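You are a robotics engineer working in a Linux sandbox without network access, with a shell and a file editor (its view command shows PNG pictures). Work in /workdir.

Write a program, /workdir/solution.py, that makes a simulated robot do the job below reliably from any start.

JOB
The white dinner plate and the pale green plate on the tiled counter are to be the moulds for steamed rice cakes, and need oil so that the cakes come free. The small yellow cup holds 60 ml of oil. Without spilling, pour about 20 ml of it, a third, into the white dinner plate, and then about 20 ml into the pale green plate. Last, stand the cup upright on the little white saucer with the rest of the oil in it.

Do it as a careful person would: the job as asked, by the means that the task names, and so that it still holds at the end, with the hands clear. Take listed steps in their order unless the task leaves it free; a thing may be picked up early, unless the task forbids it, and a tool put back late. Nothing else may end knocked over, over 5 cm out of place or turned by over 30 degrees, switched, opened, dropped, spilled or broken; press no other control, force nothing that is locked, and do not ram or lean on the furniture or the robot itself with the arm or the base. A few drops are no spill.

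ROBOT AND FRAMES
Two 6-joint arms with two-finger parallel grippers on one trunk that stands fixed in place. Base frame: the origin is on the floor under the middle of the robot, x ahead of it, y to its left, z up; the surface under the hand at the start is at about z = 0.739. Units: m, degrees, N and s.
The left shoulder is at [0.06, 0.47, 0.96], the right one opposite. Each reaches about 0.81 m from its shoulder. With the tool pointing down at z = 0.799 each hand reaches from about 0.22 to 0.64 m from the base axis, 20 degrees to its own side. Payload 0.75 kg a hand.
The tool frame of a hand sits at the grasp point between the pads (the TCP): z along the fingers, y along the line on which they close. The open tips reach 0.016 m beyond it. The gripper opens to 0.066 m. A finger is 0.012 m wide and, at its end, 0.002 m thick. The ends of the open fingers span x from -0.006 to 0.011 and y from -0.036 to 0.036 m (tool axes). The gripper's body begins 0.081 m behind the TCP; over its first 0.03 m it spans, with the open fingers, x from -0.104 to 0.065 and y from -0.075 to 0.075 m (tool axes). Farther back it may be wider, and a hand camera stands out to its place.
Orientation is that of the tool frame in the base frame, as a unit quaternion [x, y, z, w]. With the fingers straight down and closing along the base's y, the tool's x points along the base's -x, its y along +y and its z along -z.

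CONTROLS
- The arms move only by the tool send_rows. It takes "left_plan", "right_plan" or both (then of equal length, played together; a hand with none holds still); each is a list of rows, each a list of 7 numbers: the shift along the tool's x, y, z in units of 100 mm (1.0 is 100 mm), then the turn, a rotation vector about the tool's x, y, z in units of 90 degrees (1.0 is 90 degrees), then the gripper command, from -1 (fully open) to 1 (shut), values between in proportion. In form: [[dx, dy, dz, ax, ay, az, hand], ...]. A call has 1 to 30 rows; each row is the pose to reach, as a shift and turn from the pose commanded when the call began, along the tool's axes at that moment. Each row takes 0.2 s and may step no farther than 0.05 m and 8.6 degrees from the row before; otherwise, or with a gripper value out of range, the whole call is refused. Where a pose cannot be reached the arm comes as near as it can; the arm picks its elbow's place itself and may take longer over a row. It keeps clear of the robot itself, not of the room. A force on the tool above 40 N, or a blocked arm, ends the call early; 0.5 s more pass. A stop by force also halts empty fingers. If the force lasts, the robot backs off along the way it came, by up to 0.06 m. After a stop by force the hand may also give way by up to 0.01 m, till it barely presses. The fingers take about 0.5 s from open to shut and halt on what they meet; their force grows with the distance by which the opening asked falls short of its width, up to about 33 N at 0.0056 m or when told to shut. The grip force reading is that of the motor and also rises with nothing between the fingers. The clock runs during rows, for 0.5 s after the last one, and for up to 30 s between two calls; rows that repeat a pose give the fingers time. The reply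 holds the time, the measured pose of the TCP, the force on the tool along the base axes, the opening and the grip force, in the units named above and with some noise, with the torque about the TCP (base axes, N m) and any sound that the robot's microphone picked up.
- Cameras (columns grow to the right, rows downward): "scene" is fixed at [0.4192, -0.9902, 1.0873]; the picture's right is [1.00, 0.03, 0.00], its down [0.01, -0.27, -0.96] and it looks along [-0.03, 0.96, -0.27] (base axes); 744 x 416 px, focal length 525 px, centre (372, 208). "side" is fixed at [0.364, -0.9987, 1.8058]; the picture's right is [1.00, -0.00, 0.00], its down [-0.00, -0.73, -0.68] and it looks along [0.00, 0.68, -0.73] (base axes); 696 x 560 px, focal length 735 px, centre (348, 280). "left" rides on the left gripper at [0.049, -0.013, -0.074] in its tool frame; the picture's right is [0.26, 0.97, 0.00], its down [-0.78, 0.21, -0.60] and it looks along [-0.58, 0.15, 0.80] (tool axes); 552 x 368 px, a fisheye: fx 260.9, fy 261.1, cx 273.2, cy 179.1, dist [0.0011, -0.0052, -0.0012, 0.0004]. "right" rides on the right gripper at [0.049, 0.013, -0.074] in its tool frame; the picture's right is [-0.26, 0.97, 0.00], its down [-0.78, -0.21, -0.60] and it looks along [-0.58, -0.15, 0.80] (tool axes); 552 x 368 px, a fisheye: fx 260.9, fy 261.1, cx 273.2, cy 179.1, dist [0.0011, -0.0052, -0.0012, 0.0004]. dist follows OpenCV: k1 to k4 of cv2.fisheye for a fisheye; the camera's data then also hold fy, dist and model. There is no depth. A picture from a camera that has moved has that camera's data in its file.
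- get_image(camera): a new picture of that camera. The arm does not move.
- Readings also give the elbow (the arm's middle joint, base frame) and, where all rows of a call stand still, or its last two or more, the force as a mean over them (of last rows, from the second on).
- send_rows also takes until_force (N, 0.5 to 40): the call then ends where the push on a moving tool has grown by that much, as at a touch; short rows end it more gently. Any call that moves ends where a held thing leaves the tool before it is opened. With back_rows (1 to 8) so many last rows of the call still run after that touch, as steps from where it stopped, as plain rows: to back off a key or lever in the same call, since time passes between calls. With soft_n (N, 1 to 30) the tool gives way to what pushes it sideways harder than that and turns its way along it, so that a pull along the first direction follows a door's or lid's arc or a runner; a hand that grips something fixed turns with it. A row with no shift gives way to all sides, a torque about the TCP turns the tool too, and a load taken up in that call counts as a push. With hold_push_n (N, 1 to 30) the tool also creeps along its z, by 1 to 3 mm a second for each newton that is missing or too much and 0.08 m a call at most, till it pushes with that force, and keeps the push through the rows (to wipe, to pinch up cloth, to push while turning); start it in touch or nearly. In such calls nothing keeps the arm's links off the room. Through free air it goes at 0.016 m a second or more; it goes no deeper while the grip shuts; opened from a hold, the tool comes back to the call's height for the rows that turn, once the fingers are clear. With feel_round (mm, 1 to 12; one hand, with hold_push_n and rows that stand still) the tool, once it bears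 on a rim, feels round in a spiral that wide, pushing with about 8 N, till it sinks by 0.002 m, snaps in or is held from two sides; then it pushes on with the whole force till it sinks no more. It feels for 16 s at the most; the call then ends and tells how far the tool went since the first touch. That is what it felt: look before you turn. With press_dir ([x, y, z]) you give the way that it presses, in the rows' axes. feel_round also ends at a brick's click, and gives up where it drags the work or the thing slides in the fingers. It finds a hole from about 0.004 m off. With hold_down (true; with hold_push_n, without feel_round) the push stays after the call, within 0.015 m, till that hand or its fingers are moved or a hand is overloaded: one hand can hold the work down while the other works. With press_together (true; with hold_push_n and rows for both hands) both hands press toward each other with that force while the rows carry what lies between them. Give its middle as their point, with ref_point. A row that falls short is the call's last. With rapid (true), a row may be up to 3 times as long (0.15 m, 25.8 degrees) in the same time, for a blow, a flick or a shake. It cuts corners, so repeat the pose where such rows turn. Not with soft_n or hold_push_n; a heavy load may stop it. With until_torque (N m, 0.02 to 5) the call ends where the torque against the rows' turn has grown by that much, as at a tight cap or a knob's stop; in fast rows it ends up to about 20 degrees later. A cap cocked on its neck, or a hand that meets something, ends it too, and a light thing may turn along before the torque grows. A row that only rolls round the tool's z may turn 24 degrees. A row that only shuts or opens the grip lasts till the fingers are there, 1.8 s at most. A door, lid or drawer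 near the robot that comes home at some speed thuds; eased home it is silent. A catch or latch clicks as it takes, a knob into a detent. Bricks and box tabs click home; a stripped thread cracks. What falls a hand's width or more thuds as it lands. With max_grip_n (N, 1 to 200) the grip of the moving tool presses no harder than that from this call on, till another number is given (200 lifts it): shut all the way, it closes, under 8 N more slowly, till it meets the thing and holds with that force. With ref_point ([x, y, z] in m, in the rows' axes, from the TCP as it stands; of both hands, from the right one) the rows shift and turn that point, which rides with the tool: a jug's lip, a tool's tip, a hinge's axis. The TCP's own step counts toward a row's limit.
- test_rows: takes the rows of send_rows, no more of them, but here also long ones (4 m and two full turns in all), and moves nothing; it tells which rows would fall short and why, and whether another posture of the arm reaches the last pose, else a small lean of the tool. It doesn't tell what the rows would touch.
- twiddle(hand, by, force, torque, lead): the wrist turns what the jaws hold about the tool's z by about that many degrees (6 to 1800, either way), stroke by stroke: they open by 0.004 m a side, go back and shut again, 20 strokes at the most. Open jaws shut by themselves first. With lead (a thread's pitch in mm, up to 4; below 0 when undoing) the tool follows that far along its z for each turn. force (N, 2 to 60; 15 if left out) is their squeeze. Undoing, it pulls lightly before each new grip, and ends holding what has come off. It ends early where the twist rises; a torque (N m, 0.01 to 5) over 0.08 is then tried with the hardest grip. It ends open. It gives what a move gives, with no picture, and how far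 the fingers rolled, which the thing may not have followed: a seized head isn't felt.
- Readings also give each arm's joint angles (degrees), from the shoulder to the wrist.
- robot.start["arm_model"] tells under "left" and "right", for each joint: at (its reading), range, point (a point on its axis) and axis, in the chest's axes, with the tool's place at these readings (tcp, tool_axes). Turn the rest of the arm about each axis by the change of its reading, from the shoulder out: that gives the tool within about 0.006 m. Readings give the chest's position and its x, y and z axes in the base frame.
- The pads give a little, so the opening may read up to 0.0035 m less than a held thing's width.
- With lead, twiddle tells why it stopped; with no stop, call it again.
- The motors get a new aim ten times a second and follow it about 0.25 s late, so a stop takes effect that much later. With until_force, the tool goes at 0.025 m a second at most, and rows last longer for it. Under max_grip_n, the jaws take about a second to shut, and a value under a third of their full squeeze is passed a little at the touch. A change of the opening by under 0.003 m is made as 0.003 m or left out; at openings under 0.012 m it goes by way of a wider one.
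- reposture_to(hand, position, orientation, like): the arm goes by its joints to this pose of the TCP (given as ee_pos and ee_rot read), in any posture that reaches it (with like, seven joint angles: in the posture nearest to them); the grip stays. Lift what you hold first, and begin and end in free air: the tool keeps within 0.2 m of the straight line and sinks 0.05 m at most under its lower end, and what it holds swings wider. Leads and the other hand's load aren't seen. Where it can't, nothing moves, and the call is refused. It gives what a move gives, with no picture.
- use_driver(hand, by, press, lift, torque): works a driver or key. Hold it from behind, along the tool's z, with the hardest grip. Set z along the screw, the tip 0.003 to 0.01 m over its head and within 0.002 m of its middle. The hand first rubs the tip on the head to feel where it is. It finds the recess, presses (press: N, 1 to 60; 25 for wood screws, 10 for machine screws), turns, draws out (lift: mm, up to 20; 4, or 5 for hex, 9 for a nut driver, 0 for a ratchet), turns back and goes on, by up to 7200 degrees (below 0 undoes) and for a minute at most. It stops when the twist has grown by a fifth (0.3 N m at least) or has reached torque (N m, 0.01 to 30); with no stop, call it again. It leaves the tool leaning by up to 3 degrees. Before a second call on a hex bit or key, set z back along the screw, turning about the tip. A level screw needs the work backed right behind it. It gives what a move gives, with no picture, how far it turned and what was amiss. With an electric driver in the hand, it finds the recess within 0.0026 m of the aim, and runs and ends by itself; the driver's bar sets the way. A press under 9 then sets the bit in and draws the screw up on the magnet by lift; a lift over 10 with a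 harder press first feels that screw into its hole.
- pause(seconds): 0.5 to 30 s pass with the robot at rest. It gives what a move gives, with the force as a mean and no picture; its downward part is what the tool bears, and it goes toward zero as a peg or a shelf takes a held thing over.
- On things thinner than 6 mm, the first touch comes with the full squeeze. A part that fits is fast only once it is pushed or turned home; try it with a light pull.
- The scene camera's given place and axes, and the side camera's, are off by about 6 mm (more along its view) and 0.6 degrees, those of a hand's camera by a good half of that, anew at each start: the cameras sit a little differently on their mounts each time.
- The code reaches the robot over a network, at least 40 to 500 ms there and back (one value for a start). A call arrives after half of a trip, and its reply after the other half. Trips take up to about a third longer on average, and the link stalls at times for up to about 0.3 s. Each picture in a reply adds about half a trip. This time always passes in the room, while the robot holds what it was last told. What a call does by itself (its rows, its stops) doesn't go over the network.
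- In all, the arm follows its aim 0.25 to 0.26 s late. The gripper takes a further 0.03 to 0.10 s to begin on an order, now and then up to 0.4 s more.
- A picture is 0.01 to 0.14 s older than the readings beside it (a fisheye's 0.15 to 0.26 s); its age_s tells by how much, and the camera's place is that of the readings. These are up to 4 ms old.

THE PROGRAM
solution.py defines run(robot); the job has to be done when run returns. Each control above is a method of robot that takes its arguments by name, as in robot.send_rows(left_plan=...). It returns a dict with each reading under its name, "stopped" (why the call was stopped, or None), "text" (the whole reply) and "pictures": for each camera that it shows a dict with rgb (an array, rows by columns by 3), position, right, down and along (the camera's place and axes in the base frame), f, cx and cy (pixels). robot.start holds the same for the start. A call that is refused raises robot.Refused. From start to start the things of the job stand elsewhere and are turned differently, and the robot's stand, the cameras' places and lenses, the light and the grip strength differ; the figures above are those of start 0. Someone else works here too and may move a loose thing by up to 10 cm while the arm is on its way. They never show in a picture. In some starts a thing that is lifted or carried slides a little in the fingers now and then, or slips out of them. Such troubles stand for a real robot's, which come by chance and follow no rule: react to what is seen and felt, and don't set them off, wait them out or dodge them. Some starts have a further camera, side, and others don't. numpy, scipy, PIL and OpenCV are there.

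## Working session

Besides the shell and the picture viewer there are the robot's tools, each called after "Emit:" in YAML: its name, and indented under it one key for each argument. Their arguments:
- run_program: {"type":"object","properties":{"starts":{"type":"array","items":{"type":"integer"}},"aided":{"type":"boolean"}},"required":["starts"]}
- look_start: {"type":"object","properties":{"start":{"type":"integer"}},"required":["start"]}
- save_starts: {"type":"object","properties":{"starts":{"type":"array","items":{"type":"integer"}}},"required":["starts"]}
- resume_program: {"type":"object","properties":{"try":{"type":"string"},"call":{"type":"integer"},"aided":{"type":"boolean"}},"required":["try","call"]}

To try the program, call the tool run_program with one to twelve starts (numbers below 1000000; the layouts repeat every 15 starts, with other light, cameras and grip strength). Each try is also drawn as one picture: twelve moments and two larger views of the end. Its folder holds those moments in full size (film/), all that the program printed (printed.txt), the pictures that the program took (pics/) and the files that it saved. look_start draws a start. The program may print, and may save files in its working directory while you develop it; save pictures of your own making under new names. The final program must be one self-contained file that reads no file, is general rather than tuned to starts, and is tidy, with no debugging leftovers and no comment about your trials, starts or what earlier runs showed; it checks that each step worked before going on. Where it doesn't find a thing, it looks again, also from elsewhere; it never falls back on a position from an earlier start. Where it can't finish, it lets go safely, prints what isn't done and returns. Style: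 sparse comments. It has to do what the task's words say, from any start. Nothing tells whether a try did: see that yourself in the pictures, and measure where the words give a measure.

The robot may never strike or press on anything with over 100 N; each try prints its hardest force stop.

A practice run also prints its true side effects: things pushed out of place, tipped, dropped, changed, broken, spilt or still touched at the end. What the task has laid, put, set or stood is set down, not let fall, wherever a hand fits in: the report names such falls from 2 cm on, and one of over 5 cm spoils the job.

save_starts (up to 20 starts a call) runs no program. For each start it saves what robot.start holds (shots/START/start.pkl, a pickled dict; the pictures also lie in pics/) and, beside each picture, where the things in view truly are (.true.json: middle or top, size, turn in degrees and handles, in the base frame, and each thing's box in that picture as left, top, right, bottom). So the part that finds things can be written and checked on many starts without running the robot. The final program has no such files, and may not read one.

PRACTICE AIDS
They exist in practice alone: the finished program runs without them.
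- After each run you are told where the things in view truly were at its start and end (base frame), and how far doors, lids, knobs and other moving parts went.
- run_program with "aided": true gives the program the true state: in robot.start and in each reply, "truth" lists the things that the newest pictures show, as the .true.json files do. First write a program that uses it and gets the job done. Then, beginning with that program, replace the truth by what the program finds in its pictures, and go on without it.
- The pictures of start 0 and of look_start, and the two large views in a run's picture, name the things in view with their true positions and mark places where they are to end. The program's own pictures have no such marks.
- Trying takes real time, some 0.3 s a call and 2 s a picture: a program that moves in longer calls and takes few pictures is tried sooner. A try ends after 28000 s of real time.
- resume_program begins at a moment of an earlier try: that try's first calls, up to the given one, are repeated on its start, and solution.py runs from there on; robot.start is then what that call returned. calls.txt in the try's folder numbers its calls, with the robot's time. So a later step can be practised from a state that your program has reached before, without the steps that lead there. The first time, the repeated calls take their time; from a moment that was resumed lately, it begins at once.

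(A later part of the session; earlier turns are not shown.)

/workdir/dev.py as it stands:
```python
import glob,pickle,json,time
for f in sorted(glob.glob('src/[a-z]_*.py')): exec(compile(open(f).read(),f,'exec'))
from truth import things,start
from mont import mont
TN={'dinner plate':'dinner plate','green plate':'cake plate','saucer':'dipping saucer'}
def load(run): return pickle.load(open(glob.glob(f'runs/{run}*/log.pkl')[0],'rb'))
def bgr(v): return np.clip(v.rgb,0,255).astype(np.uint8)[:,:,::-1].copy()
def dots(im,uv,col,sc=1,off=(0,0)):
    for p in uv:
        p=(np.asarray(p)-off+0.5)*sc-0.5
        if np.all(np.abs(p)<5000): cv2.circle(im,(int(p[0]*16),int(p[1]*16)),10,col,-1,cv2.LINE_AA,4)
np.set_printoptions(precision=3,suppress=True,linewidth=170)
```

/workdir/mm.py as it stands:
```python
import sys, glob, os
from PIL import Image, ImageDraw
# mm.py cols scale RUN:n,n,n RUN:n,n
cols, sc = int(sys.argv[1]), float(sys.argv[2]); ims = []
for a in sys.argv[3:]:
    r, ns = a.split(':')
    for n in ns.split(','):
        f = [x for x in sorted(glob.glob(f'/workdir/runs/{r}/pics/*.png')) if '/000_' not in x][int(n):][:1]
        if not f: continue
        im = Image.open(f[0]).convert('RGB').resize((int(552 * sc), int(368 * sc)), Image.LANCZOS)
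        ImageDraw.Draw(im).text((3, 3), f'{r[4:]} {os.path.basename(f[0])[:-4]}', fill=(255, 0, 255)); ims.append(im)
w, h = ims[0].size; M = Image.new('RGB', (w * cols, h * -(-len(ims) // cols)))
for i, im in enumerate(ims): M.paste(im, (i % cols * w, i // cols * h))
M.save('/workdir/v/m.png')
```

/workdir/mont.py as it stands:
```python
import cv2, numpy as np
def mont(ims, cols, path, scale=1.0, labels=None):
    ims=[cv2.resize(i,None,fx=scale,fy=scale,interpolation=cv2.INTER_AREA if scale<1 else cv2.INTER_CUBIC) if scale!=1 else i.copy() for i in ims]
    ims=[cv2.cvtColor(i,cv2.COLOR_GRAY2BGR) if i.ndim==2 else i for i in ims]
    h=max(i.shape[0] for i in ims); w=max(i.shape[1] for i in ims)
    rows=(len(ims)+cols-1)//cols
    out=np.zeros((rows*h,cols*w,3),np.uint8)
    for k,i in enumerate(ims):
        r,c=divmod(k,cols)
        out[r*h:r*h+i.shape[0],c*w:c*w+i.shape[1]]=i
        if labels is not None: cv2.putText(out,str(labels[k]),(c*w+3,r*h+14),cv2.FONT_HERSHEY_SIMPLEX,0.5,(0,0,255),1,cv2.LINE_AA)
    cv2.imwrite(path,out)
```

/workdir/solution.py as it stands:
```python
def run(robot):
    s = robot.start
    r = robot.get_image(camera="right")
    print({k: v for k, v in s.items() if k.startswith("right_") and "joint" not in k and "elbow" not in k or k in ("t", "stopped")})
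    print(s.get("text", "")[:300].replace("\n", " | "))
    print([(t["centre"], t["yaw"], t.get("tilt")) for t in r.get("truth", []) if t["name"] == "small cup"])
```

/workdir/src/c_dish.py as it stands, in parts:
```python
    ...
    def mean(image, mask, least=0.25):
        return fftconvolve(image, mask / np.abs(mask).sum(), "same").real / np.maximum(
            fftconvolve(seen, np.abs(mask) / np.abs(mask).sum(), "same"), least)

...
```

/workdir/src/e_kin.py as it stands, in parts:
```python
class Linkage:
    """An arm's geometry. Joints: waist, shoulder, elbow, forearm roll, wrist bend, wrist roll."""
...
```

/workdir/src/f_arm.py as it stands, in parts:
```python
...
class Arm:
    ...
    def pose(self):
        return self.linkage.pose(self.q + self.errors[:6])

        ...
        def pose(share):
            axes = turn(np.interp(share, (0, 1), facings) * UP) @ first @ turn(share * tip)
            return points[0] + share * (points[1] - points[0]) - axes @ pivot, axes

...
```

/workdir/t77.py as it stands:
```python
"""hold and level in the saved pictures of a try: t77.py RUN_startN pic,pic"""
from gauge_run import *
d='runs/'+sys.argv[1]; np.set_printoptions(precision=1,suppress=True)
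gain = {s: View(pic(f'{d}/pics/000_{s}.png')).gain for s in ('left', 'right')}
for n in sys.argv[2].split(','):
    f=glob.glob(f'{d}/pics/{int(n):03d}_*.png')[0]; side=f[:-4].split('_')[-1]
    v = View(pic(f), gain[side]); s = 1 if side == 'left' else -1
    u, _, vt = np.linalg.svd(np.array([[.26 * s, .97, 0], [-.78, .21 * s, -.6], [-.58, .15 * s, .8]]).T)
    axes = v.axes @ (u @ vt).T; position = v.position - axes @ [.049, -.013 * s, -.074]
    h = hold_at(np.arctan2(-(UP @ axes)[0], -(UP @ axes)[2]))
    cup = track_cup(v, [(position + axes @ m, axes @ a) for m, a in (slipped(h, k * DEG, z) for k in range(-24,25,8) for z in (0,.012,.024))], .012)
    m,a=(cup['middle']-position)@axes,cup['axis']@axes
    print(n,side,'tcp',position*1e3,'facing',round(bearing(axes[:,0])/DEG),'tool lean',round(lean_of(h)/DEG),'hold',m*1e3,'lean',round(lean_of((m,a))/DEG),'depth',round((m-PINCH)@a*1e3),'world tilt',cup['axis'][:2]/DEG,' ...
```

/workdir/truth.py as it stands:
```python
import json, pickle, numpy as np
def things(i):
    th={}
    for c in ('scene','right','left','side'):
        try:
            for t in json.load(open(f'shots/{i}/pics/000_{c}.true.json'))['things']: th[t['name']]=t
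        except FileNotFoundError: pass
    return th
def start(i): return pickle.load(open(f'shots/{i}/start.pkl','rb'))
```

Emit:
resume_program:
  try: "029_start116"
  call: 16
  aided: true

```text
start 116: the program ran to its end; ended at 27 s after 1 calls; force stops 0; side effects: yellow cup is still touched; picture: runs/030_start116/film.png
truly, at the start (base frame, m): small cup middle [0.446, -0.021, 0.767], turned -98.0 degrees; dinner plate middle [0.421, -0.263, 0.749], turned 77.0 degrees; cake plate middle [0.393, 0.226, 0.75], turned 143.0 degrees; dipping saucer middle [0.612, -0.154, 0.75], turned 91.0 degrees; plastic colander middle [0.666, 0.22, 0.774], turned -90.0 degrees; bag of garlic middle [0.689, 0.322, 1.16], turned -90.0 degrees; steel dipper middle [0.752, -0.138, 1.262], turned 0.0 degrees
truly, at the end (base frame, m): small cup middle [0.447, -0.02, 0.767], turned -97.0 degrees; dinner plate middle [0.421, -0.263, 0.749], turned 77.0 degrees; cake plate middle [0.393, 0.226, 0.75], turned 143.0 degrees; dipping saucer middle [0.612, -0.154, 0.75], turned 91.0 degrees; plastic colander middle [0.666, 0.22, 0.774], turned -90.0 degrees; bag of garlic middle [0.689, 0.322, 1.16], turned -90.0 degrees; rice bowl middle [0.562, 0.475, 0.765], turned -60.0 degrees; dish rag middle [0.692, -0.321, 0.763], its own corners [[0.717, -0.233, 0.742], [0.711, -0.369, 0.742], [0.732, -0.381, 0.844], [0.581, -0.25, 0.743]], 43% lying open; glass pot lid middle [0.695, 0.528, 0.843], turned -90.0 degrees; infrared hob dial middle [0.41, 0.699, 0.769], turned to 0.0 degrees (shut 0.0, open 180.0); small steel pot middle [0.695, 0.528, 0.78], turned -55.0 degrees
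truly, parts that move: infrared hob dial turns from 0 (shut) to 180 (open) degrees: 0 at the start, 0 to 0 on the way, 0 at the end
{'stopped': None, 't': 26.8, 'right_ee_pos': [0.4486, 0.006, 0.7817], 'right_ee_rot': [-0.31, 0.946, 0.02, 0.087], 'right_ft_force': [13.5, 17.5, 6.0], 'right_mean force': [1.1, 1.47, 5.36], 'right_ft_torque': [-0.31, 0.48, -0.04], 'right_grip_width': 0.0487, 'right_grasp_force': 31.5}
t: 26.8 | left_ee_pos: [0.378, 0.3617, 1.0156] | left_ee_rot: [0.647, 0.758, 0.046, -0.07] | left_ft_force: [5.8, -2.5, -1.3] | left_mean force: [5.96, -2.57, -0.84] | left_ft_torque: [-0.07, 0.02, 0.03] | left_grip_width: 0.0661 | left_grasp_force: 0.1 | left_joint angles: [23.2, 0.0, 0.0, 99.0, -7.4, 87.1, -57.0]
[([0.447, -0.02, 0.767], -97.0, 0)]
```

Emit:
resume_program:
  try: "029_start116"
  call: 17
  aided: true

```text
start 116: the program ran to its end; ended at 30 s after 1 calls; force stops 0; side effects: spilled 8 ml or g; yellow cup is still touched; something was spilt; picture: runs/031_start116/film.png
truly, at the start (base frame, m): small cup middle [0.446, -0.021, 0.767], turned -98.0 degrees; dinner plate middle [0.421, -0.263, 0.749], turned 77.0 degrees; cake plate middle [0.393, 0.226, 0.75], turned 143.0 degrees; dipping saucer middle [0.612, -0.154, 0.75], turned 91.0 degrees; plastic colander middle [0.666, 0.22, 0.774], turned -90.0 degrees; bag of garlic middle [0.689, 0.322, 1.16], turned -90.0 degrees; steel dipper middle [0.752, -0.138, 1.262], turned 0.0 degrees
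truly, at the end (base frame, m): small cup middle [0.456, -0.013, 0.766], turned -174.0 degrees; dinner plate middle [0.421, -0.263, 0.749], turned 77.0 degrees; cake plate middle [0.393, 0.226, 0.75], turned 143.0 degrees; dipping saucer middle [0.612, -0.154, 0.75], turned 91.0 degrees; plastic colander middle [0.666, 0.22, 0.774], turned -90.0 degrees; bag of garlic middle [0.689, 0.322, 1.16], turned -90.0 degrees; rice bowl middle [0.562, 0.475, 0.765], turned -60.0 degrees; glass pot lid middle [0.695, 0.528, 0.843], turned -90.0 degrees; dish rag middle [0.692, -0.321, 0.763], its own corners [[0.717, -0.233, 0.742], [0.711, -0.369, 0.742], [0.732, -0.381, 0.844], [0.581, -0.25, 0.743]], 43% lying open; infrared hob dial middle [0.41, 0.699, 0.769], turned to 0.0 degrees (shut 0.0, open 180.0); small steel pot middle [0.695, 0.528, 0.78], turned -55.0 degrees
truly, parts that move: infrared hob dial turns from 0 (shut) to 180 (open) degrees: 0 at the start, 0 to 0 on the way, 0 at the end
{'stopped': 'stopped in row 6 (right hand): the held thing left the tool; the commanded pose is now the measured one', 't': 29.5, 'right_ee_pos': [0.4491, 0.0052, 0.8162], 'right_ee_rot': [-0.31, 0.946, 0.02, 0.088], 'right_ft_force': [-9.5, -12.5, -0.3], 'right_ft_torque': [0.24, -0.31, 0.0], 'right_grip_width': 0.0032, 'right_grasp_force': 32.9}
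t: 29.5 | left_ee_pos: [0.3781, 0.3617, 1.0159] | left_ee_rot: [0.647, 0.758, 0.046, -0.07] | left_ft_force: [3.1, -0.8, 2.5] | left_ft_torque: [0.21, 0.37, 0.03] | left_grip_width: 0.0661 | left_grasp_force: 0.1 | left_joint angles: [23.2, 0.0, 0.0, 99.0, -7.4, 87.1, -57.0] | left_elbow: [0.1151, 0.447, 1.2598] | ri
[([0.456, -0.013, 0.766], -174.0, 23)]
```

```bash
cd /workdir && ls runs/029_start120/pics | grep png | head -24 | tr '\n' ' '; echo; python3 t77.py 029_start120 16,24,32,36,53,78 2>&1 | tail -7;  python3 mm.py 3 0.85 029_start120:8,9,10,11,13,14
```

```text
000_left.png 000_right.png 000_scene.png 000_side.png 004_right.png 005_left.png 008_right.png 010_right.png 013_right.png 016_right.png 024_right.png 025_right.png 026_right.png 032_right.png 036_right.png 037_left.png 042_right.png 053_right.png 063_right.png 065_right.png 068_right.png 071_right.png 078_right.png 079_right.png 
16 right tcp [ 348.6 -165.8  780.8] facing 152 tool lean 0 hold [  3.4  -0.4 -13. ] lean 0 depth 23 world tilt [0.8 2.5] rim [ 345.6 -164.1  793.9] True
24 right tcp [ 348.3 -165.6  801.8] facing 152 tool lean 0 hold [  3.7  -0.8 -19.2] lean 0 depth 29 world tilt [0.8 2.7] rim [ 344.9 -163.9  821.1] True
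32 right tcp [ 400.8 -296.1  803. ] facing -124 tool lean -2 hold [14.9 -2.1 -9. ] lean -22 depth 22 world tilt [ -7.9 -18.5] rim [ 394.4 -309.5  812.5] True
36 right tcp [ 403.  -302.8  805.8] facing -123 tool lean -24 hold [14.6 -1.7 -9.4] lean -20 depth 22 world tilt [-0.3  4.9] rim [ 398.5 -311.2  820.5] True
53 right tcp [ 403.4 -203.   804.9] facing -123 tool lean -22 hold [14.4 -0.9 10.6] lean -40 depth 6 world tilt [-13.4 -13.4] rim [ 395.7 -218.5  800.5] True
78 right tcp [ 406.3 -204.1  806.3] facing -121 tool lean -2 hold [  3.5  -0.9 -17.4] lean 1 depth 27 world tilt [1.  2.1] rim [ 405.5 -207.2  823.8] True
```

View /workdir/v/m.png

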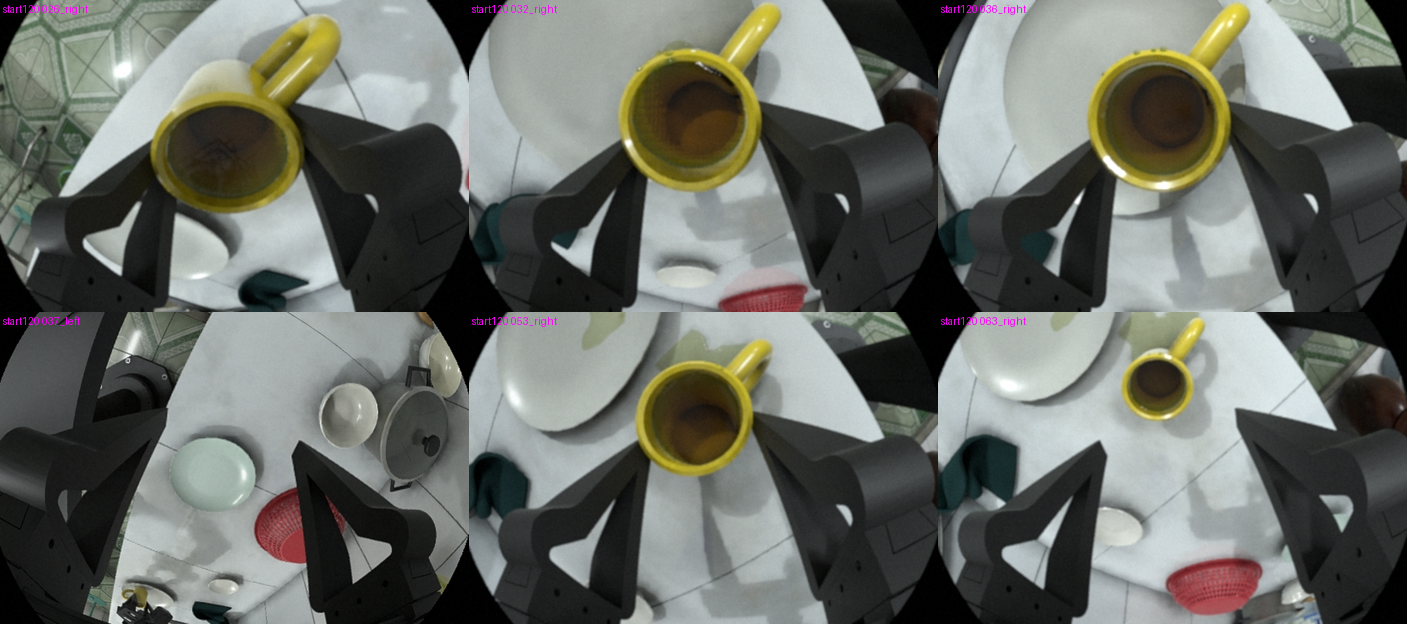

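```bash
cd /workdir && cp final_029.py solution.py; cat exp_harm.py | head -70; for f in runs/021_*/printed.txt; do head -1 $f | cut -c1-330; done; grep -n "set_grip" src_old1/*.py src_old3/*.py | cut -c1-150
```

```text
# ---- experiment: how much oil does a slip cost, by the way the cup is held ----
DESIGNS = {'B': (0.032, 0.031, 30, 0), 'C': (0.032, 0.031, 10, 0), 'E': (0.032, 0.031, 30, 50)}
def run(robot):
    job = Job(robot)
    job.survey()
    rng = np.random.default_rng(int(np.asarray(robot.start['pictures']['scene']['rgb']).sum()) % 100000)
    names = list(DESIGNS); k = int(rng.integers(len(names)))
    tally, oil, fresh, arm = [], None, True, None
    def true(): t = _S['truth']['small cup']; return t['centre'][2], t.get('tilt'), t['yaw']
    def level():
        out = []
        for _ in range(2):
            view = job.look(arm); position, axes = view.tool
            seen = job.cup_in_hand(view, ((place - position) @ axes, UP @ axes))
            d = seen and oil_depth(view, (position + axes @ seen[0], axes @ seen[1]))
            if d: out.append(oil_under(d))
        return np.mean(out) if out else np.nan
    for n in range(30):
        name = names[k % len(names)]; depth, carry, force, askew = DESIGNS[name]
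        try:
            if fresh:
                for again in range(3):
                    place = job.chart.place('cup')
                    options = [(float(a.effort(hold_at(l * DEG), place, (np.pi if job.handle is None else job.handle) - s * askew * DEG)) + abs(l) / 30, i, l, s) for i, a in enumerate(job.arms) for l in (0, 6, 12, -6, -12) for s in (1, -1)]
                    cost, i, lean, s = min(options)
                    if not np.isfinite(cost): raise Unfinished('reach')
                    if arm is not None and arm is not job.arms[i]: job.park(arm)
                    arm = job.arms[i]; facing = (np.pi if job.handle is None else job.handle) - s * askew * DEG
                    axis = hold_at(lean * DEG)[1]; hold = PINCH + depth * axis, axis
                    before = job.handle
                    arm.move(backed_off(stance(hold, place, facing), 0.10 if again == 0 else 0.06))
                    seen = job.sight_cup(job.look(arm))
                    if seen is None: raise Unfinished('cup not upright')
                    if again and before is not None and abs(wrap(job.handle - before)) < 6 * DEG: break
                place = seen
            for tolerance in (0.003, 0.004, 0.006):
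                arm.settle(stance(hold, place, facing), 0.003, 0.06)
                if not fresh and n % 4: break
                position, axes = arm.pose()
                seen = job.cup_in_hand(job.look(arm), ((place - position) @ axes, UP @ axes))
                if seen is None: raise Unfinished('unseen')
                place = position + axes @ seen[0]
                if np.abs(seen[0] - hold[0]).max() < tolerance: break
            if fresh:
                new = level()
                if oil is not None: tally[-1] += f' lost {oil - new:.1f}'
                oil = new
                if oil < 56.5: break
            fresh = False
            arm.set_grip(1, max_grip_n=3)
            arm.set_grip(1, max_grip_n=force)
            position, axes = arm.pose()
            arm.hold, arm.offset = ((place - position) @ axes * (1, 0, 1), UP @ axes), wrap(job.handle - facing)
            z0, c0, w0 = position[2], true()[0], arm.width
            arm.settle(stance(arm.hold, place + carry * UP, facing), 0.007, 0.07)
            slid = arm.pose()[0][2] - z0 - true()[0] + c0
            _say('CYCLE', n, name, f'slid {slid * 1e3:.0f} w {w0} {arm.width}', true())
            if slid > 0.005:
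                tally.append(f'{n}{name} slid {slid * 1e3:.0f} tilt {true()[1]} dw {(arm.width - w0) * 1e3:.1f}')
                job.watch(arm); job.set_down(arm, place, facing)
                fresh = True; k += 1
            else:
                arm.move(stance(arm.hold, place + 0.005 * UP, facing), 0.05, learn=False)
                arm.move(stance(arm.hold, place - 0.004 * UP, facing), 0.02, learn=False)
                arm.relax()
                arm.hold = None
                arm.set_grip(-1, max_grip_n=2)
        except Upset as e:
            tally.append(f'{n}{name} ' + ('OUT' if 'slipped' in str(e) else str(e)) + f' tilt {true()[1]}')
29 ['2E slid 23 tilt 2 dw 1.7 lost 0.0', '7B slid 34 tilt 18 dw 1.9 lost 0.7', '8C slid 28 tilt 17 dw 1.4 lost 1.3', '9E OUT tilt 0 lost 0.4', '18B slid 18 tilt 0 dw 1.3 lost -0.0', '25C slid 23 tilt 0 dw 1.6 lost 0.2', '26E slid 28 tilt 0 dw 1.9 lost -0.2']
23 ['13C slid 35 tilt 19 dw 2.0 lost 1.9', '22E slid 22 tilt 23 dw 2.4 lost 3.6']
29 ['16E slid 31 tilt 0 dw 2.0 lost 0.0']
26 ['1E slid 25 tilt 5 dw 2.3 lost -0.3', '25B slid 34 tilt 28 dw 1.5 lost 8.5']
12 ['0B slid 29 tilt 15 dw 2.0 lost 1.1', '11C OUT tilt 0 lost 5.9']
17 ['9E OUT tilt 0 lost 0.4', '10B slid 28 tilt 3 dw 1.8 lost 0.1', '16C the left arm was stopped (stopped in row 2 (left hand): the force on the tool passed its limit at 40 N (the readings are from after the stop); the commanded pose is now the measured one) tilt 0', '17E reach']
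20 ['12B slid 30 tilt 19 dw 1.7 lost 2.1', '19C slid 31 tilt 11 dw 1.7 lost 1.9']
29 ['11E slid 15 tilt 1 dw 1.1 lost 0.2']
29 ['3C slid 33 tilt 6 dw 1.8 lost 0.1', '7E slid 30 tilt 3 dw 1.8 lost -0.1']
29 ['16B slid 26 tilt 10 dw 1.6 lost -0.0', '22C slid 17 tilt 0 dw 1.3 lost 0.2', '29E slid 34 tilt 3 dw 2.2', '29E OUT tilt 0']
28 ['20E slid 5 tilt 5 dw 1.0 lost 0.7', '27B slid 34 tilt 26 dw 1.9 lost 7.5']
1 ['0E slid 29 tilt 13 dw 1.9', '1B reach']
src_old1/f_arm.py:199:    def set_grip(self, grip, **options):
src_old1/i_job.py:266:        arm.set_grip(1, max_grip_n=3)
src_old1/i_job.py:267:        arm.set_grip(1, max_grip_n=30)
src_old1/i_job.py:324:        arm.set_grip(-1)
src_old3/f_arm.py:208:    def set_grip(self, grip, **options):
src_old3/i_job.py:290:        arm.set_grip(1, max_grip_n=3)
src_old3/i_job.py:291:        arm.set_grip(1, max_grip_n=30)
src_old3/i_job.py:350:        arm.set_grip(1, max_grip_n=2)
src_old3/i_job.py:355:        arm.set_grip(-1)
```

```bash
cd /workdir && cat > t78.py <<'E'
from dev import *
import sys
rows=[]
for d in sorted(x for g in sys.argv[1:] for x in glob.glob(f'runs/{g}_*')):
    L=pickle.load(open(d+'/log.pkl','rb')); i=int(d.split('start')[1])%15
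    for k,x in enumerate(L):
        if x['kind']=='call' and x['kw'].get('max_grip_n')==30:
            mv=next(j for j in range(k,len(L)) if L[j]['kind']=='move'); side=L[mv]['side']
            K=Linkage(start(i)['arm_model'][side],np.array([0,0,.96])); z=lambda q:K.pose(q)[0][2]*1e3
            looks=[]
            for y in L[mv+1:mv+9]:
                if y['kind']=='move': break
                if y['kind']=='look': looks.append(z(y['q'])-z(L[mv]['q']))
            if len(looks)>=3: rows.append([z(L[mv]['q'])-z(L[mv]['path'][-1])]+looks[:3]+[x['reply'][side+'_grip_width']*1e3,x['reply'][side+'_grasp_force']])
r=np.array(rows); print(len(r),r.mean(0),r.std(0),r.min(0),r.max(0),sep='\n'); print(np.corrcoef(r[:,0],r[:,3])[0,1])
E
python3 t78.py 027 028; grep -n "\.grip\b\|set_grip\|\.width\|settle" src/*.py | cut -c1-150
```

```text
51
[ 1.013  0.186  0.581  0.94  48.459 27.865]
[2.422 0.275 0.501 0.54  0.301 4.083]
[-4.915 -0.391 -0.176  0.106 47.9   19.8  ]
[ 5.874  1.105  3.217  3.411 49.5   32.5  ]
-0.018523077831794743
src/f_arm.py:58:        self.grip = -1.0
src/f_arm.py:70:        self.width = reply[self.side + "_grip_width"]
src/f_arm.py:71:        self.snug_width = min(self.snug_width, self.width)
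src/f_arm.py:121:            rows.append([*(axes.T @ (goal[0] - position) * 10), *(rotvec_of(axes.T @ goal[1]) * 2 / np.pi), self.grip])
src/f_arm.py:133:        if self.hold is not None and self.width < 0.043:
src/f_arm.py:139:        return self.width > self.snug_width + 0.0007
src/f_arm.py:211:    def settle(self, goal, tolerance, speed=None):
src/f_arm.py:229:    def set_grip(self, grip, **options):
src/f_arm.py:230:        self.grip = grip
src/i_job.py:62:        if arm in self.unchecked_mounts and arm.grip < 0 and self.chart.enter_fingertips(view):
src/i_job.py:305:        arm.set_grip(1, max_grip_n=3)
src/i_job.py:306:        arm.set_grip(1, max_grip_n=30)
src/i_job.py:307:        if not 0.044 < arm.width < 0.054:
src/i_job.py:311:        self.chart.heights["cup"], arm.snug_width = COUNTER + CUP_HEIGHT, arm.width
src/i_job.py:312:        arm.settle(stance(arm.hold, place + CARRY * UP, facing), 0.007, 0.07)
src/i_job.py:329:        arm.snug_width = arm.width
src/i_job.py:390:        arm.set_grip(1, max_grip_n=2)
src/i_job.py:418:        if arm.grip > 0:
src/i_job.py:419:            arm.set_grip(1, max_grip_n=2)
src/i_job.py:420:        arm.set_grip(-1 if arm.width > 0.043 else 0.7 - arm.width / 0.033)
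src/i_job.py:423:        if arm.grip > -1:
src/i_job.py:424:            arm.set_grip(-1)
src/i_job.py:520:                if arm.grip > 0:
```

```bash
cd /workdir && ls && wc -l src/*.py && cat src/a_head.py
```

```text
__pycache__
base.py
build.sh
cam.py
cv.py
dev.py
devlog.py
e1.py
e10.py
e2.py
e3.py
e4.py
e5.py
e6.py
e7.py
e8.py
e9.py
ed.py
exp1.py
exp2.py
exp3.py
exp_cycles.py
exp_gauge.py
exp_harm.py
exp_harm2.py
exp_move.py
exp_slide.py
exp_slip.py
fake.py
final_029.py
g44.pkl
g45.pkl
gauge_run.py
hb.pkl
hb.py
mm.py
mont.py
obs.pkl
pics
poses.pkl
rl.py
rows.pkl
runs
sets.py
shots
showlog.py
sim2d.py
solution.py
src
src_old1
src_old2
src_old3
src_old4
src_old5
src_old6
src_old7
start0
t1.py
t10.py
t11.py
t12.py
t13.py
t14.py
t15.py
t16.py
t17.py
t18.py
t19.py
t2.py
t20.py
t21.py
t22.py
t23.py
t3.py
t30.py
t31.py
t32.py
t33.py
t34.py
t35.py
t36.py
t4.py
t40.py
t41.py
t42.py
t43.py
t44.py
t45.py
t46.py
t5.py
t50.py
t51.py
t6.py
t60.py
t61.py
t62.py
t63.py
t7.py
t70.py
t71.py
t72.py
t73.py
t74.py
t75.py
t76.py
t77.py
t78.py
t8.py
t9.py
tr.sh
truth.py
v
   81 src/a_head.py
  145 src/b_view.py
   84 src/c_dish.py
  152 src/d_cup.py
   44 src/e_kin.py
  231 src/f_arm.py
  112 src/g_chart.py
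   23 src/h_oil.py
  560 src/i_job.py
 1432 total
"""Pour a third of the oil into each of two plates and stand the cup on the saucer."""
import cv2
import numpy as np
from scipy import ndimage
from scipy.signal import fftconvolve
from scipy.spatial.transform import Rotation

DEG = np.pi / 180
UP = np.array([0.0, 0.0, 1.0])
COUNTER = 0.739
FULL_ML = 60.0
PORTION_ML = 20.0

# Rim radius and rim height of the dishes.
DISHES = {"dinner plate": (0.096, 0.0205), "green plate": (0.080, 0.0225), "saucer": (0.045, 0.0215)}
PLATES = ("dinner plate", "green plate")
DISH_FLOOR = 0.008

# The cup's frame sits in the middle of its rim, z up. Profiles are (radius, z).
CUP_HEIGHT = 0.055
RIM = np.array([[25.5, -1.5], [23.4, 0.0], [21.4, -1.25]]) / 1000
FOOT = np.array([[24.0, 4.0], [23.0, 1.2], [20.5, 0.0]]) / 1000
TAPER = 0.03
INNER_DEPTH = 0.050
LIP_BEAD = 0.0017
HANDLE = np.array([[30, -11], [36, -11], [42, -11], [48, -12], [53, -15], [57, -20], [58.5, -26],
                   [57, -32], [53, -37], [48, -40], [42, -41], [36, -41], [30, -41]]) / 1000

# Points of the hand, in the tool frame.
PINCH = np.array([0.004, 0.0, 0.010])
FINGERTIP = np.array([0.0087, 0.0336, 0.016])
HOUSING = np.array([-0.104, 0.0, -0.081])

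# Pinched just above its centre of mass and carried just over the dishes' rims, a cup that slides down
# stays upright and meets the counter before its rim leaves the fingers.
GRASP_DEPTH = 0.028
CARRY = 0.028


def heading(angle):
    angle = np.asarray(angle, float)
    return np.stack([np.cos(angle), np.sin(angle), np.zeros_like(angle)], -1)


def bearing(vector):
    return np.arctan2(vector[1], vector[0])


def wrap(angle):
    return (angle + np.pi) % (2 * np.pi) - np.pi


def unit(vectors):
    return vectors / np.maximum(np.linalg.norm(vectors, axis=-1, keepdims=True), 1e-12)


def turn(rotvec):
    return cv2.Rodrigues(np.asarray(rotvec, float))[0]


def rotvec_of(matrix):
    return Rotation.from_matrix(matrix).as_rotvec()


def swing(start, end):
    """The least rotation that takes one unit vector to another."""
    axis = np.cross(start, end)
    return turn(unit(axis) * np.arctan2(np.linalg.norm(axis), start @ end))


def angle_between(a, b):
    return np.arctan2(np.linalg.norm(np.cross(a, b)), a @ b)


def twist(start, end, axis):
    return np.arctan2(np.sum(np.cross(start, end) * axis, -1), np.sum(start * end, -1))


def flat(vector):
    return np.array([vector[0], vector[1], 0.0])
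```

```bash
cd /workdir && cat -n src/i_job.py | sed -n 1,330p
```

```text
     1	
     2	
     3	FACINGS = np.arange(-180, 180, 10) * DEG
     4	LEANS = np.array([-25, -18, -12, -6, 0, 4, 8, 12, 16, 20, 24, 28, 32, 36, 40, 45]) * DEG
     5	OFFSETS = np.array([-55, -50, -45, -35, -20, 0, 20, 35, 45, 50, 55, 130, 140, 155, 180, 205, 220, 230]) * DEG
     6	# Places of the right hand from which to look: position, bearing of the view, lean. The first is its rest.
     7	LOOKOUTS = [((0.38, -0.37, 1.04), 80, -10), ((0.34, -0.22, 1.00), 55, -10), ((0.33, -0.12, 1.00), 0, 0),
     8	            ((0.44, -0.05, 1.00), 85, -10), ((0.32, -0.22, 0.98), -15, 5)]
     9	
    10	
    11	def lean_of(hold):
    12	    return np.arctan2(-hold[1][0], -hold[1][2])
    13	
    14	
    15	def is_shallow(hold):
    16	    return (hold[0] - PINCH) @ hold[1] < 0.6 * GRASP_DEPTH
    17	
    18	
    19	def slipped(hold, angle, slide):
    20	    """A hold after the cup has slid out and pivoted between the pads."""
    21	    pivot = turn((0, angle, 0))
    22	    return PINCH + pivot @ (hold[0] - slide * hold[1] - PINCH), pivot @ hold[1]
    23	
    24	
    25	def use_cost(lean, offsets, goal):
    26	    """How ill a hold suits its use; offsets are those of the handle from the tool's x."""
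    27	    if goal not in PLATES:
    28	        return 0.5 * (lean / (30 * DEG)) ** 2
    29	    barred = (np.abs(wrap(offsets)) > 137 * DEG) | (not -14 * DEG < lean < 16 * DEG)
    30	    return np.where(barred, np.inf, 0.3 * ((lean - 3 * DEG) / (10 * DEG)) ** 2)
    31	
    32	
    33	def grasp_cost(lean, offsets, goal):
    34	    """A pinch close beside the handle is best: the cup is then balanced on it and stays upright if it slides."""
    35	    behind = np.cos(offsets) < 0
    36	    askew = np.abs(wrap(offsets + np.pi * behind))
    37	    widest = np.where(behind, 51, 56) * DEG - 0.6 * np.maximum(np.where(behind, -lean, lean), 0)
    38	    imbalance = np.minimum((5.5 - askew / (10 * DEG)) ** 2, 5) * (0.1 if goal == "saucer" else 1)
    39	    return np.where(askew < widest, imbalance, np.inf) + use_cost(lean, offsets, goal)
    40	
    41	
    42	class Job:
    43	    """The steps of the job, and what is known of the things and the oil."""
    44	
    45	    def __init__(self, robot):
    46	        self.robot = robot
    47	        self.chart = Chart()
    48	        self.arms = [Arm(robot, side, self.chart.errors(side)) for side in ("right", "left")]
    49	        self.unchecked_mounts = set(self.arms)
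    50	        self.overviews = []
    51	        self.handle = None
    52	        self.oil = self.share = self.last_tip = None
    53	        self.poured = dict.fromkeys(PLATES, 0.0)
    54	        self.tilt_error = dict.fromkeys(self.arms, 1.5 * DEG)
    55	
    56	    def holder(self):
    57	        return next((arm for arm in self.arms if arm.hold is not None), None)
    58	
    59	    def look(self, arm, picture=None):
    60	        view = arm.look(picture)
    61	        self.chart.drift(arm.side)
    62	        if arm in self.unchecked_mounts and arm.grip < 0 and self.chart.enter_fingertips(view):
    63	            self.unchecked_mounts.remove(arm)
    64	        return view
    65	
    66	    def sight_dish(self, view, name):
    67	        """Find a dish, near its last place if it has one; gives the middle of its rim."""
    68	        known, place = name in self.chart.known, self.chart.place(name)
    69	        regions = [(place, (0.025, 0.025), 2), (place, (0.14, 0.14), 2)] if known else [((0.5, 0), (0.22, 0.44), 4)]
    70	        guesses = [middle for region in regions for middle in dish_candidates(view, name, *region)] + [place] * known
    71	        fits = [fit_dish(view, name, middle) for middle in guesses]
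    72	        for dish in sorted(fits, key=lambda dish: -dish["seen"] * dish["fits"] ** 4):
    73	            if is_dish(dish, known and np.linalg.norm(dish["middle"] - place) < 0.035):
    74	                middle = self.chart.enter_point(view, name, dish["middle"], dish["cover"])
    75	                if middle is not None:
    76	                    return middle
    77	        return None
    78	
    79	    def sight_cup(self, view):
    80	        """Find the cup where it stands, and its handle; gives the middle of its rim."""
    81	        guesses = yellow_places(view)[:2]
    82	        if "cup" in self.chart.known and np.linalg.norm(self.chart.place("cup") - view.position) < 0.25:
    83	            guesses.insert(0, self.chart.place("cup"))
    84	        for guess in guesses:
    85	            cup = track_cup(view, [(guess, UP)], 0.024)
    86	            if not is_cup(cup) or angle_between(cup["axis"], UP) > 15 * DEG:
    87	                continue
    88	            votes, outward = handle_votes(view, cup)
    89	            ray, axis = cup["middle"] - view.position, cup["axis"] @ view.axes
    90	            middle, distance = ray @ view.axes, np.linalg.norm(ray)
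    91	            if self.chart.enter_point(view, "cup", cup["middle"], cup["cover"]) is None:
    92	                continue
    93	            if distance < 0.25 and self.chart.heights["cup"] < COUNTER + CUP_HEIGHT + 0.001:
    94	                self.chart.enter_up(view, view.axes @ axis, 2 * DEG)
    95	            if self.handle is not None:
    96	                votes = votes + np.maximum(outward @ heading(self.handle), 0) ** 30
    97	            if votes.max() > 2 or distance < 0.25:
    98	                self.handle = bearing(outward[votes.argmax()])
    99	            return view.position + view.axes @ middle
   100	        return None
   101	
   102	    def glimpse_cup(self, view):
   103	        """Place the cup by its colour alone; tells whether it shows."""
   104	        places = yellow_places(view)
   105	        if places and ("cup" not in self.chart.known or np.linalg.norm(places[0] - self.chart.place("cup")) > 0.04):
   106	            self.chart.put("cup", places[0])
   107	        return bool(places)
   108	
   109	    def overview(self, arm, names, picture=None):
   110	        """Take a picture and give those of the things that it shows."""
   111	        view = self.look(arm, picture)
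   112	        self.overviews.append(view)
   113	        found = {name for name in DISHES if name in names and self.sight_dish(view, name) is not None}
   114	        if "cup" in names and (self.sight_cup(view) is not None or self.glimpse_cup(view)):
   115	            found.add("cup")
   116	        return found
   117	
   118	    def go_to_lookout(self, arm, number):
   119	        position, towards, lean = LOOKOUTS[number]
   120	        mirror = 1 if arm.side == "right" else -1
   121	        place = np.array(position) * (1, mirror, 1)
   122	        if number or not arm.parked:
   123	            arm.move(stance(hold_at(lean * DEG), place, mirror * towards * DEG + np.pi))
   124	        arm.parked = number == 0
   125	
   126	    def park(self, arm):
   127	        if arm.hold is None:
   128	            self.go_to_lookout(arm, 0)
   129	
   130	    def make_room(self, arm):
   131	        self.park(self.arms[arm is self.arms[0]])
   132	
   133	    def search(self, names):
   134	        """Look from one place after another, with the free hands, till these things are seen."""
   135	        missing = set(names)
   136	        free = [arm for arm in self.arms if arm.hold is None]
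   137	        if self.holder():
   138	            self.stand_aside(self.holder())
   139	        for number in range(len(LOOKOUTS)):
   140	            for arm in free:
   141	                self.make_room(arm)
   142	                self.go_to_lookout(arm, number)
   143	                missing -= self.overview(arm, missing)
   144	                if not missing:
   145	                    return
   146	            self.chart.known -= missing
   147	        raise Unfinished(f"the {' and the '.join(sorted(missing))} could not be found")
   148	
   149	    def stand_aside(self, arm):
   150	        """Carry the cup to the arm's own side of the counter."""
   151	        place = arm.linkage.shoulder * (1, 0.85, 0) + (0.35, 0, COUNTER + CUP_HEIGHT + 1.2 * CARRY)
   152	        strain = arm.strain(*stance(arm.hold, place, FACINGS)) - 0.1 * np.cos(FACINGS - arm.facing())
   153	        self.carry(arm, stance(arm.hold, place, FACINGS[strain.argmin()]))
   154	
   155	    def survey(self):
   156	        for arm in self.arms:
   157	            self.overview(arm, THINGS, self.robot.start["pictures"].get(arm.side))
   158	        for arm in self.arms:
   159	            self.park(arm)
   160	        for arm in self.arms:
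   161	            self.overview(arm, THINGS)
   162	        if len(self.chart.known) < len(THINGS):
   163	            self.search(set(THINGS) - self.chart.known)
   164	
   165	    def room(self, places):
   166	        """How much room the cup has to spare toward the dishes and the counter's front edge."""
   167	        for view in self.overviews:
   168	            view.arm.aim(view)
   169	        return np.minimum(self.clearance(places), places[:, 0] - counter_front(self.overviews[:6])) - 0.045
   170	
   171	    def spots(self):
   172	        """Places on the bare counter where the cup may stand, and how near each is to trouble."""
   173	        x, y = np.meshgrid(np.arange(0.3, 0.505, 0.015), np.arange(-0.18, 0.185, 0.015))
   174	        places = np.column_stack([x.ravel(), y.ravel(), np.full(x.size, COUNTER + CUP_HEIGHT)])
   175	        room = self.room(places)
   176	        return places[room > 0], 2 * np.clip(1 - room[room > 0] / 0.035, 0, 1) ** 2
   177	
   178	    def clearance(self, points):
   179	        return np.min([np.linalg.norm((points - self.chart.place(name))[..., :2], axis=-1) - radius
   180	                       for name, (radius, _) in DISHES.items()], 0)
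   181	
   182	    def seat(self):
   183	        """Where the rim of the cup will be on the saucer."""
   184	        return flat(self.chart.place("saucer")) + (COUNTER + DISH_FLOOR + CUP_HEIGHT) * UP
   185	
   186	    def goal_costs(self, arm, hold, goal):
   187	        """For each facing, the cost of using this hold at a dish."""
   188	        if goal == "saucer":
   189	            return arm.effort(hold, self.seat(), FACINGS)
   190	        plate = self.chart.place(goal)
   191	        strain = np.max([arm.strain(*pouring(hold, plate, FACINGS, tilt * DEG)) for tilt in range(0, 70, 8)], 0)
   192	        # The hand comes down low beside the plate; the front and middle of the counter have room for it.
   193	        hand = plate - 0.15 * heading(FACINGS)
   194	        return strain + np.sum(np.clip((np.abs(hand[:, :2]) - (0.41, abs(plate[1]))) / (0.06, 0.12), 0, None) ** 2, 1)
   195	
   196	    def grasp_costs(self, arm, places, handles, goal, onward):
   197	        """Costs by lean, place and offset of taking the cup there; onward(hold) is the cost of what follows."""
   198	        costs = np.full((len(LEANS), len(places), len(OFFSETS)), np.inf)
   199	        for row, lean in zip(costs, LEANS):
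   200	            cost = grasp_cost(lean, OFFSETS, goal)
   201	            if np.isfinite(cost.min()):
   202	                cost = cost + onward(hold_at(lean))
   203	            if np.isfinite(cost.min()):
   204	                row[:] = cost + arm.effort(hold_at(lean), places[:, None], handles[:, None] - OFFSETS)
   205	        return costs
   206	
   207	    def direct_costs(self, arm, places, handles, goal):
   208	        return self.grasp_costs(arm, places, handles, goal, lambda hold: self.goal_costs(arm, hold, goal).min())
   209	
   210	    def gap(self, places):
   211	        """How far places are from the farther shoulder."""
   212	        return np.max([np.linalg.norm((places - arm.linkage.shoulder)[:, :2], axis=1) for arm in self.arms], 0)
   213	
   214	    def plan_grasp(self, goal):
   215	        """The arm, hold and facing for the cup: one that serves the goal, or else one to bring it nearer."""
   216	        place = self.chart.place("cup")[None]
   217	        handle = np.array([np.pi if self.handle is None else self.handle])
   218	        spots, risk = self.spots()
   219	        between = spots[np.argsort(self.gap(spots) + 0.02 * risk)[:12], None]
   220	        costs = np.array([[self.direct_costs(arm, place, handle, goal),
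   221	                           2.5 + self.grasp_costs(arm, place, handle, None,
   222	                                                  lambda hold: arm.effort(hold, between, FACINGS).min(initial=np.inf))]
   223	                          for arm in self.arms])
   224	        if not np.isfinite(costs.min()):
   225	            raise Unfinished("the cup is out of reach")
   226	        number, _, lean, _, offset = np.unravel_index(costs.argmin(), costs.shape)
   227	        return self.arms[number], hold_at(LEANS[lean]), handle[0] - OFFSETS[offset]
   228	
   229	    def plan_spot(self, arm, goal):
   230	        """Where and how to set the cup down so that a hand can take it again for the goal."""
   231	        spots, risk = self.spots()
   232	        handles = FACINGS + arm.offset
   233	        crowded = self.clearance(spots[:, None] + 0.058 * heading(handles)) < 0.02
   234	        costs = np.where(crowded, np.inf, arm.effort(arm.hold, spots[:, None], FACINGS) + risk[:, None])
   235	        costs += 0.05 * (1 - np.cos(FACINGS - arm.facing()))
   236	        spot, facing = np.nonzero(np.isfinite(costs))
   237	        if len(spot) == 0:
   238	            raise Unfinished("there is no room on the counter for the cup")
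   239	        onward = 10 + 50 * self.gap(spots[spot])
   240	        for taker in self.arms if goal else ():
   241	            onward = np.minimum(onward, self.direct_costs(taker, spots[spot], handles[facing], goal).min((0, 2)))
   242	        best = np.argmin(costs[spot, facing] + onward)
   243	        return spots[spot[best]], FACINGS[facing[best]]
   244	
   245	    def hold_serves(self, arm, goal):
   246	        return np.isfinite(self.goal_costs(arm, arm.hold, goal).min() + use_cost(lean_of(arm.hold), arm.offset, goal))
   247	
   248	    def take(self, goal):
   249	        """Get the cup into a hand that can bring it to this dish, by way of the counter where need be."""
   250	        for _ in range(10):
   251	            if not any(np.isfinite(self.goal_costs(arm, hold_at(lean), goal).min() + use_cost(lean, 0.0, goal))
   252	                       for arm in self.arms for lean in LEANS):
   253	                raise Unfinished(f"the {goal} is out of reach")
   254	            arm = self.holder()
   255	            if arm is None:
   256	                self.pick_up(goal)
   257	            elif self.hold_serves(arm, goal):
   258	                return arm
   259	            else:
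   260	                self.put_aside(arm, goal)
   261	        raise Unfinished(f"no hand could take the cup for the {goal}")
   262	
   263	    def pick_up(self, goal):
   264	        for _ in range(6):
   265	            arm, hold, facing = self.plan_grasp(goal)
   266	            place = planned = self.chart.place("cup")
   267	            offset = None if self.handle is None else self.handle - facing
   268	            self.make_room(arm)
   269	            for height in (0.10, 0.05):
   270	                arm.move(backed_off(stance(hold, place + 0.3 * (height - 0.05) * heading(facing), facing), height))
   271	                view = self.look(arm)
   272	                place = self.sight_cup(view)
   273	                if (place is None or offset is None or np.linalg.norm(place - planned) > 0.03
   274	                        or abs(wrap(self.handle - facing - offset)) > 11 * DEG):
   275	                    break
   276	                facing = self.handle - offset
   277	                if not np.isfinite(arm.effort(hold, place, facing)):
   278	                    break
   279	            else:
   280	                return self.close_on(arm, hold, place, facing)
   281	            if height < 0.10:
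   282	                arm.move(backed_off(arm.pose(), 0.05))
   283	            if place is None:
   284	                self.glimpse_cup(view)
   285	                if np.linalg.norm(self.chart.place("cup") - planned) < 0.04:
   286	                    self.search(["cup"])
   287	        raise Unfinished("the cup is not to be seen standing upright")
   288	
   289	    def close_on(self, arm, hold, place, facing):
   290	        for tolerance in (0.004, 0.004, 0.006):
   291	            arm.move(backed_off(stance(hold, place, facing), 0.006), 0.06)
   292	            arm.wait(1.0)
   293	            position, axes = arm.pose()
   294	            seen = self.cup_in_hand(self.look(arm), ((place - position) @ axes, UP @ axes))
   295	            if seen is None or np.linalg.norm(seen[0] - hold[0]) > 0.02:
   296	                raise Upset("the cup is not between the fingers")
   297	            place = position + axes @ seen[0]
   298	            arm.creep(place - axes @ hold[0])
   299	            position, axes = arm.pose()
   300	            if np.abs((place - position) @ axes - hold[0]).max() < tolerance:
   301	                break
   302	            arm.move(backed_off(stance(hold, place, facing), 0.03), 0.06)
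   303	        else:
   304	            raise Upset("the fingers could not be set round the cup")
   305	        arm.set_grip(1, max_grip_n=3)
   306	        arm.set_grip(1, max_grip_n=30)
   307	        if not 0.044 < arm.width < 0.054:
   308	            raise Upset("the fingers missed the cup")
   309	        position, axes = arm.pose()
   310	        arm.hold, arm.offset = ((place - position) @ axes * (1, 0, 1), UP @ axes), wrap(self.handle - facing)
   311	        self.chart.heights["cup"], arm.snug_width = COUNTER + CUP_HEIGHT, arm.width
   312	        arm.settle(stance(arm.hold, place + CARRY * UP, facing), 0.007, 0.07)
   313	        self.watch(arm)
   314	
   315	    def cup_in_hand(self, view, hold):
   316	        """The cup's pose in the tool frame, sought near a guess and then wherever it may have slipped."""
   317	        position, axes = view.tool
   318	        for angles, slides in (((0, -6, 6), (0,)), (range(-24, 25, 8), (0, 0.012, 0.024))):
   319	            holds = [slipped(hold, angle * DEG, slide) for slide in slides for angle in angles]
   320	            cup = track_cup(view, [(position + axes @ middle, axes @ axis) for middle, axis in holds], 0.012)
   321	            if is_cup(cup):
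   322	                return (cup["middle"] - position) @ axes, cup["axis"] @ axes
   323	        return None
   324	
   325	    def watch(self, arm):
   326	        """See how the cup now sits in the fingers; right it if it leans, and stand it down if it has slid far."""
   327	        view = self.look(arm)
   328	        arm.hold = self.cup_in_hand(view, arm.hold) or slipped(arm.hold, 0, 0.02 * arm.feels_slide())
   329	        arm.snug_width = arm.width
   330	        arm.aim(view)
```

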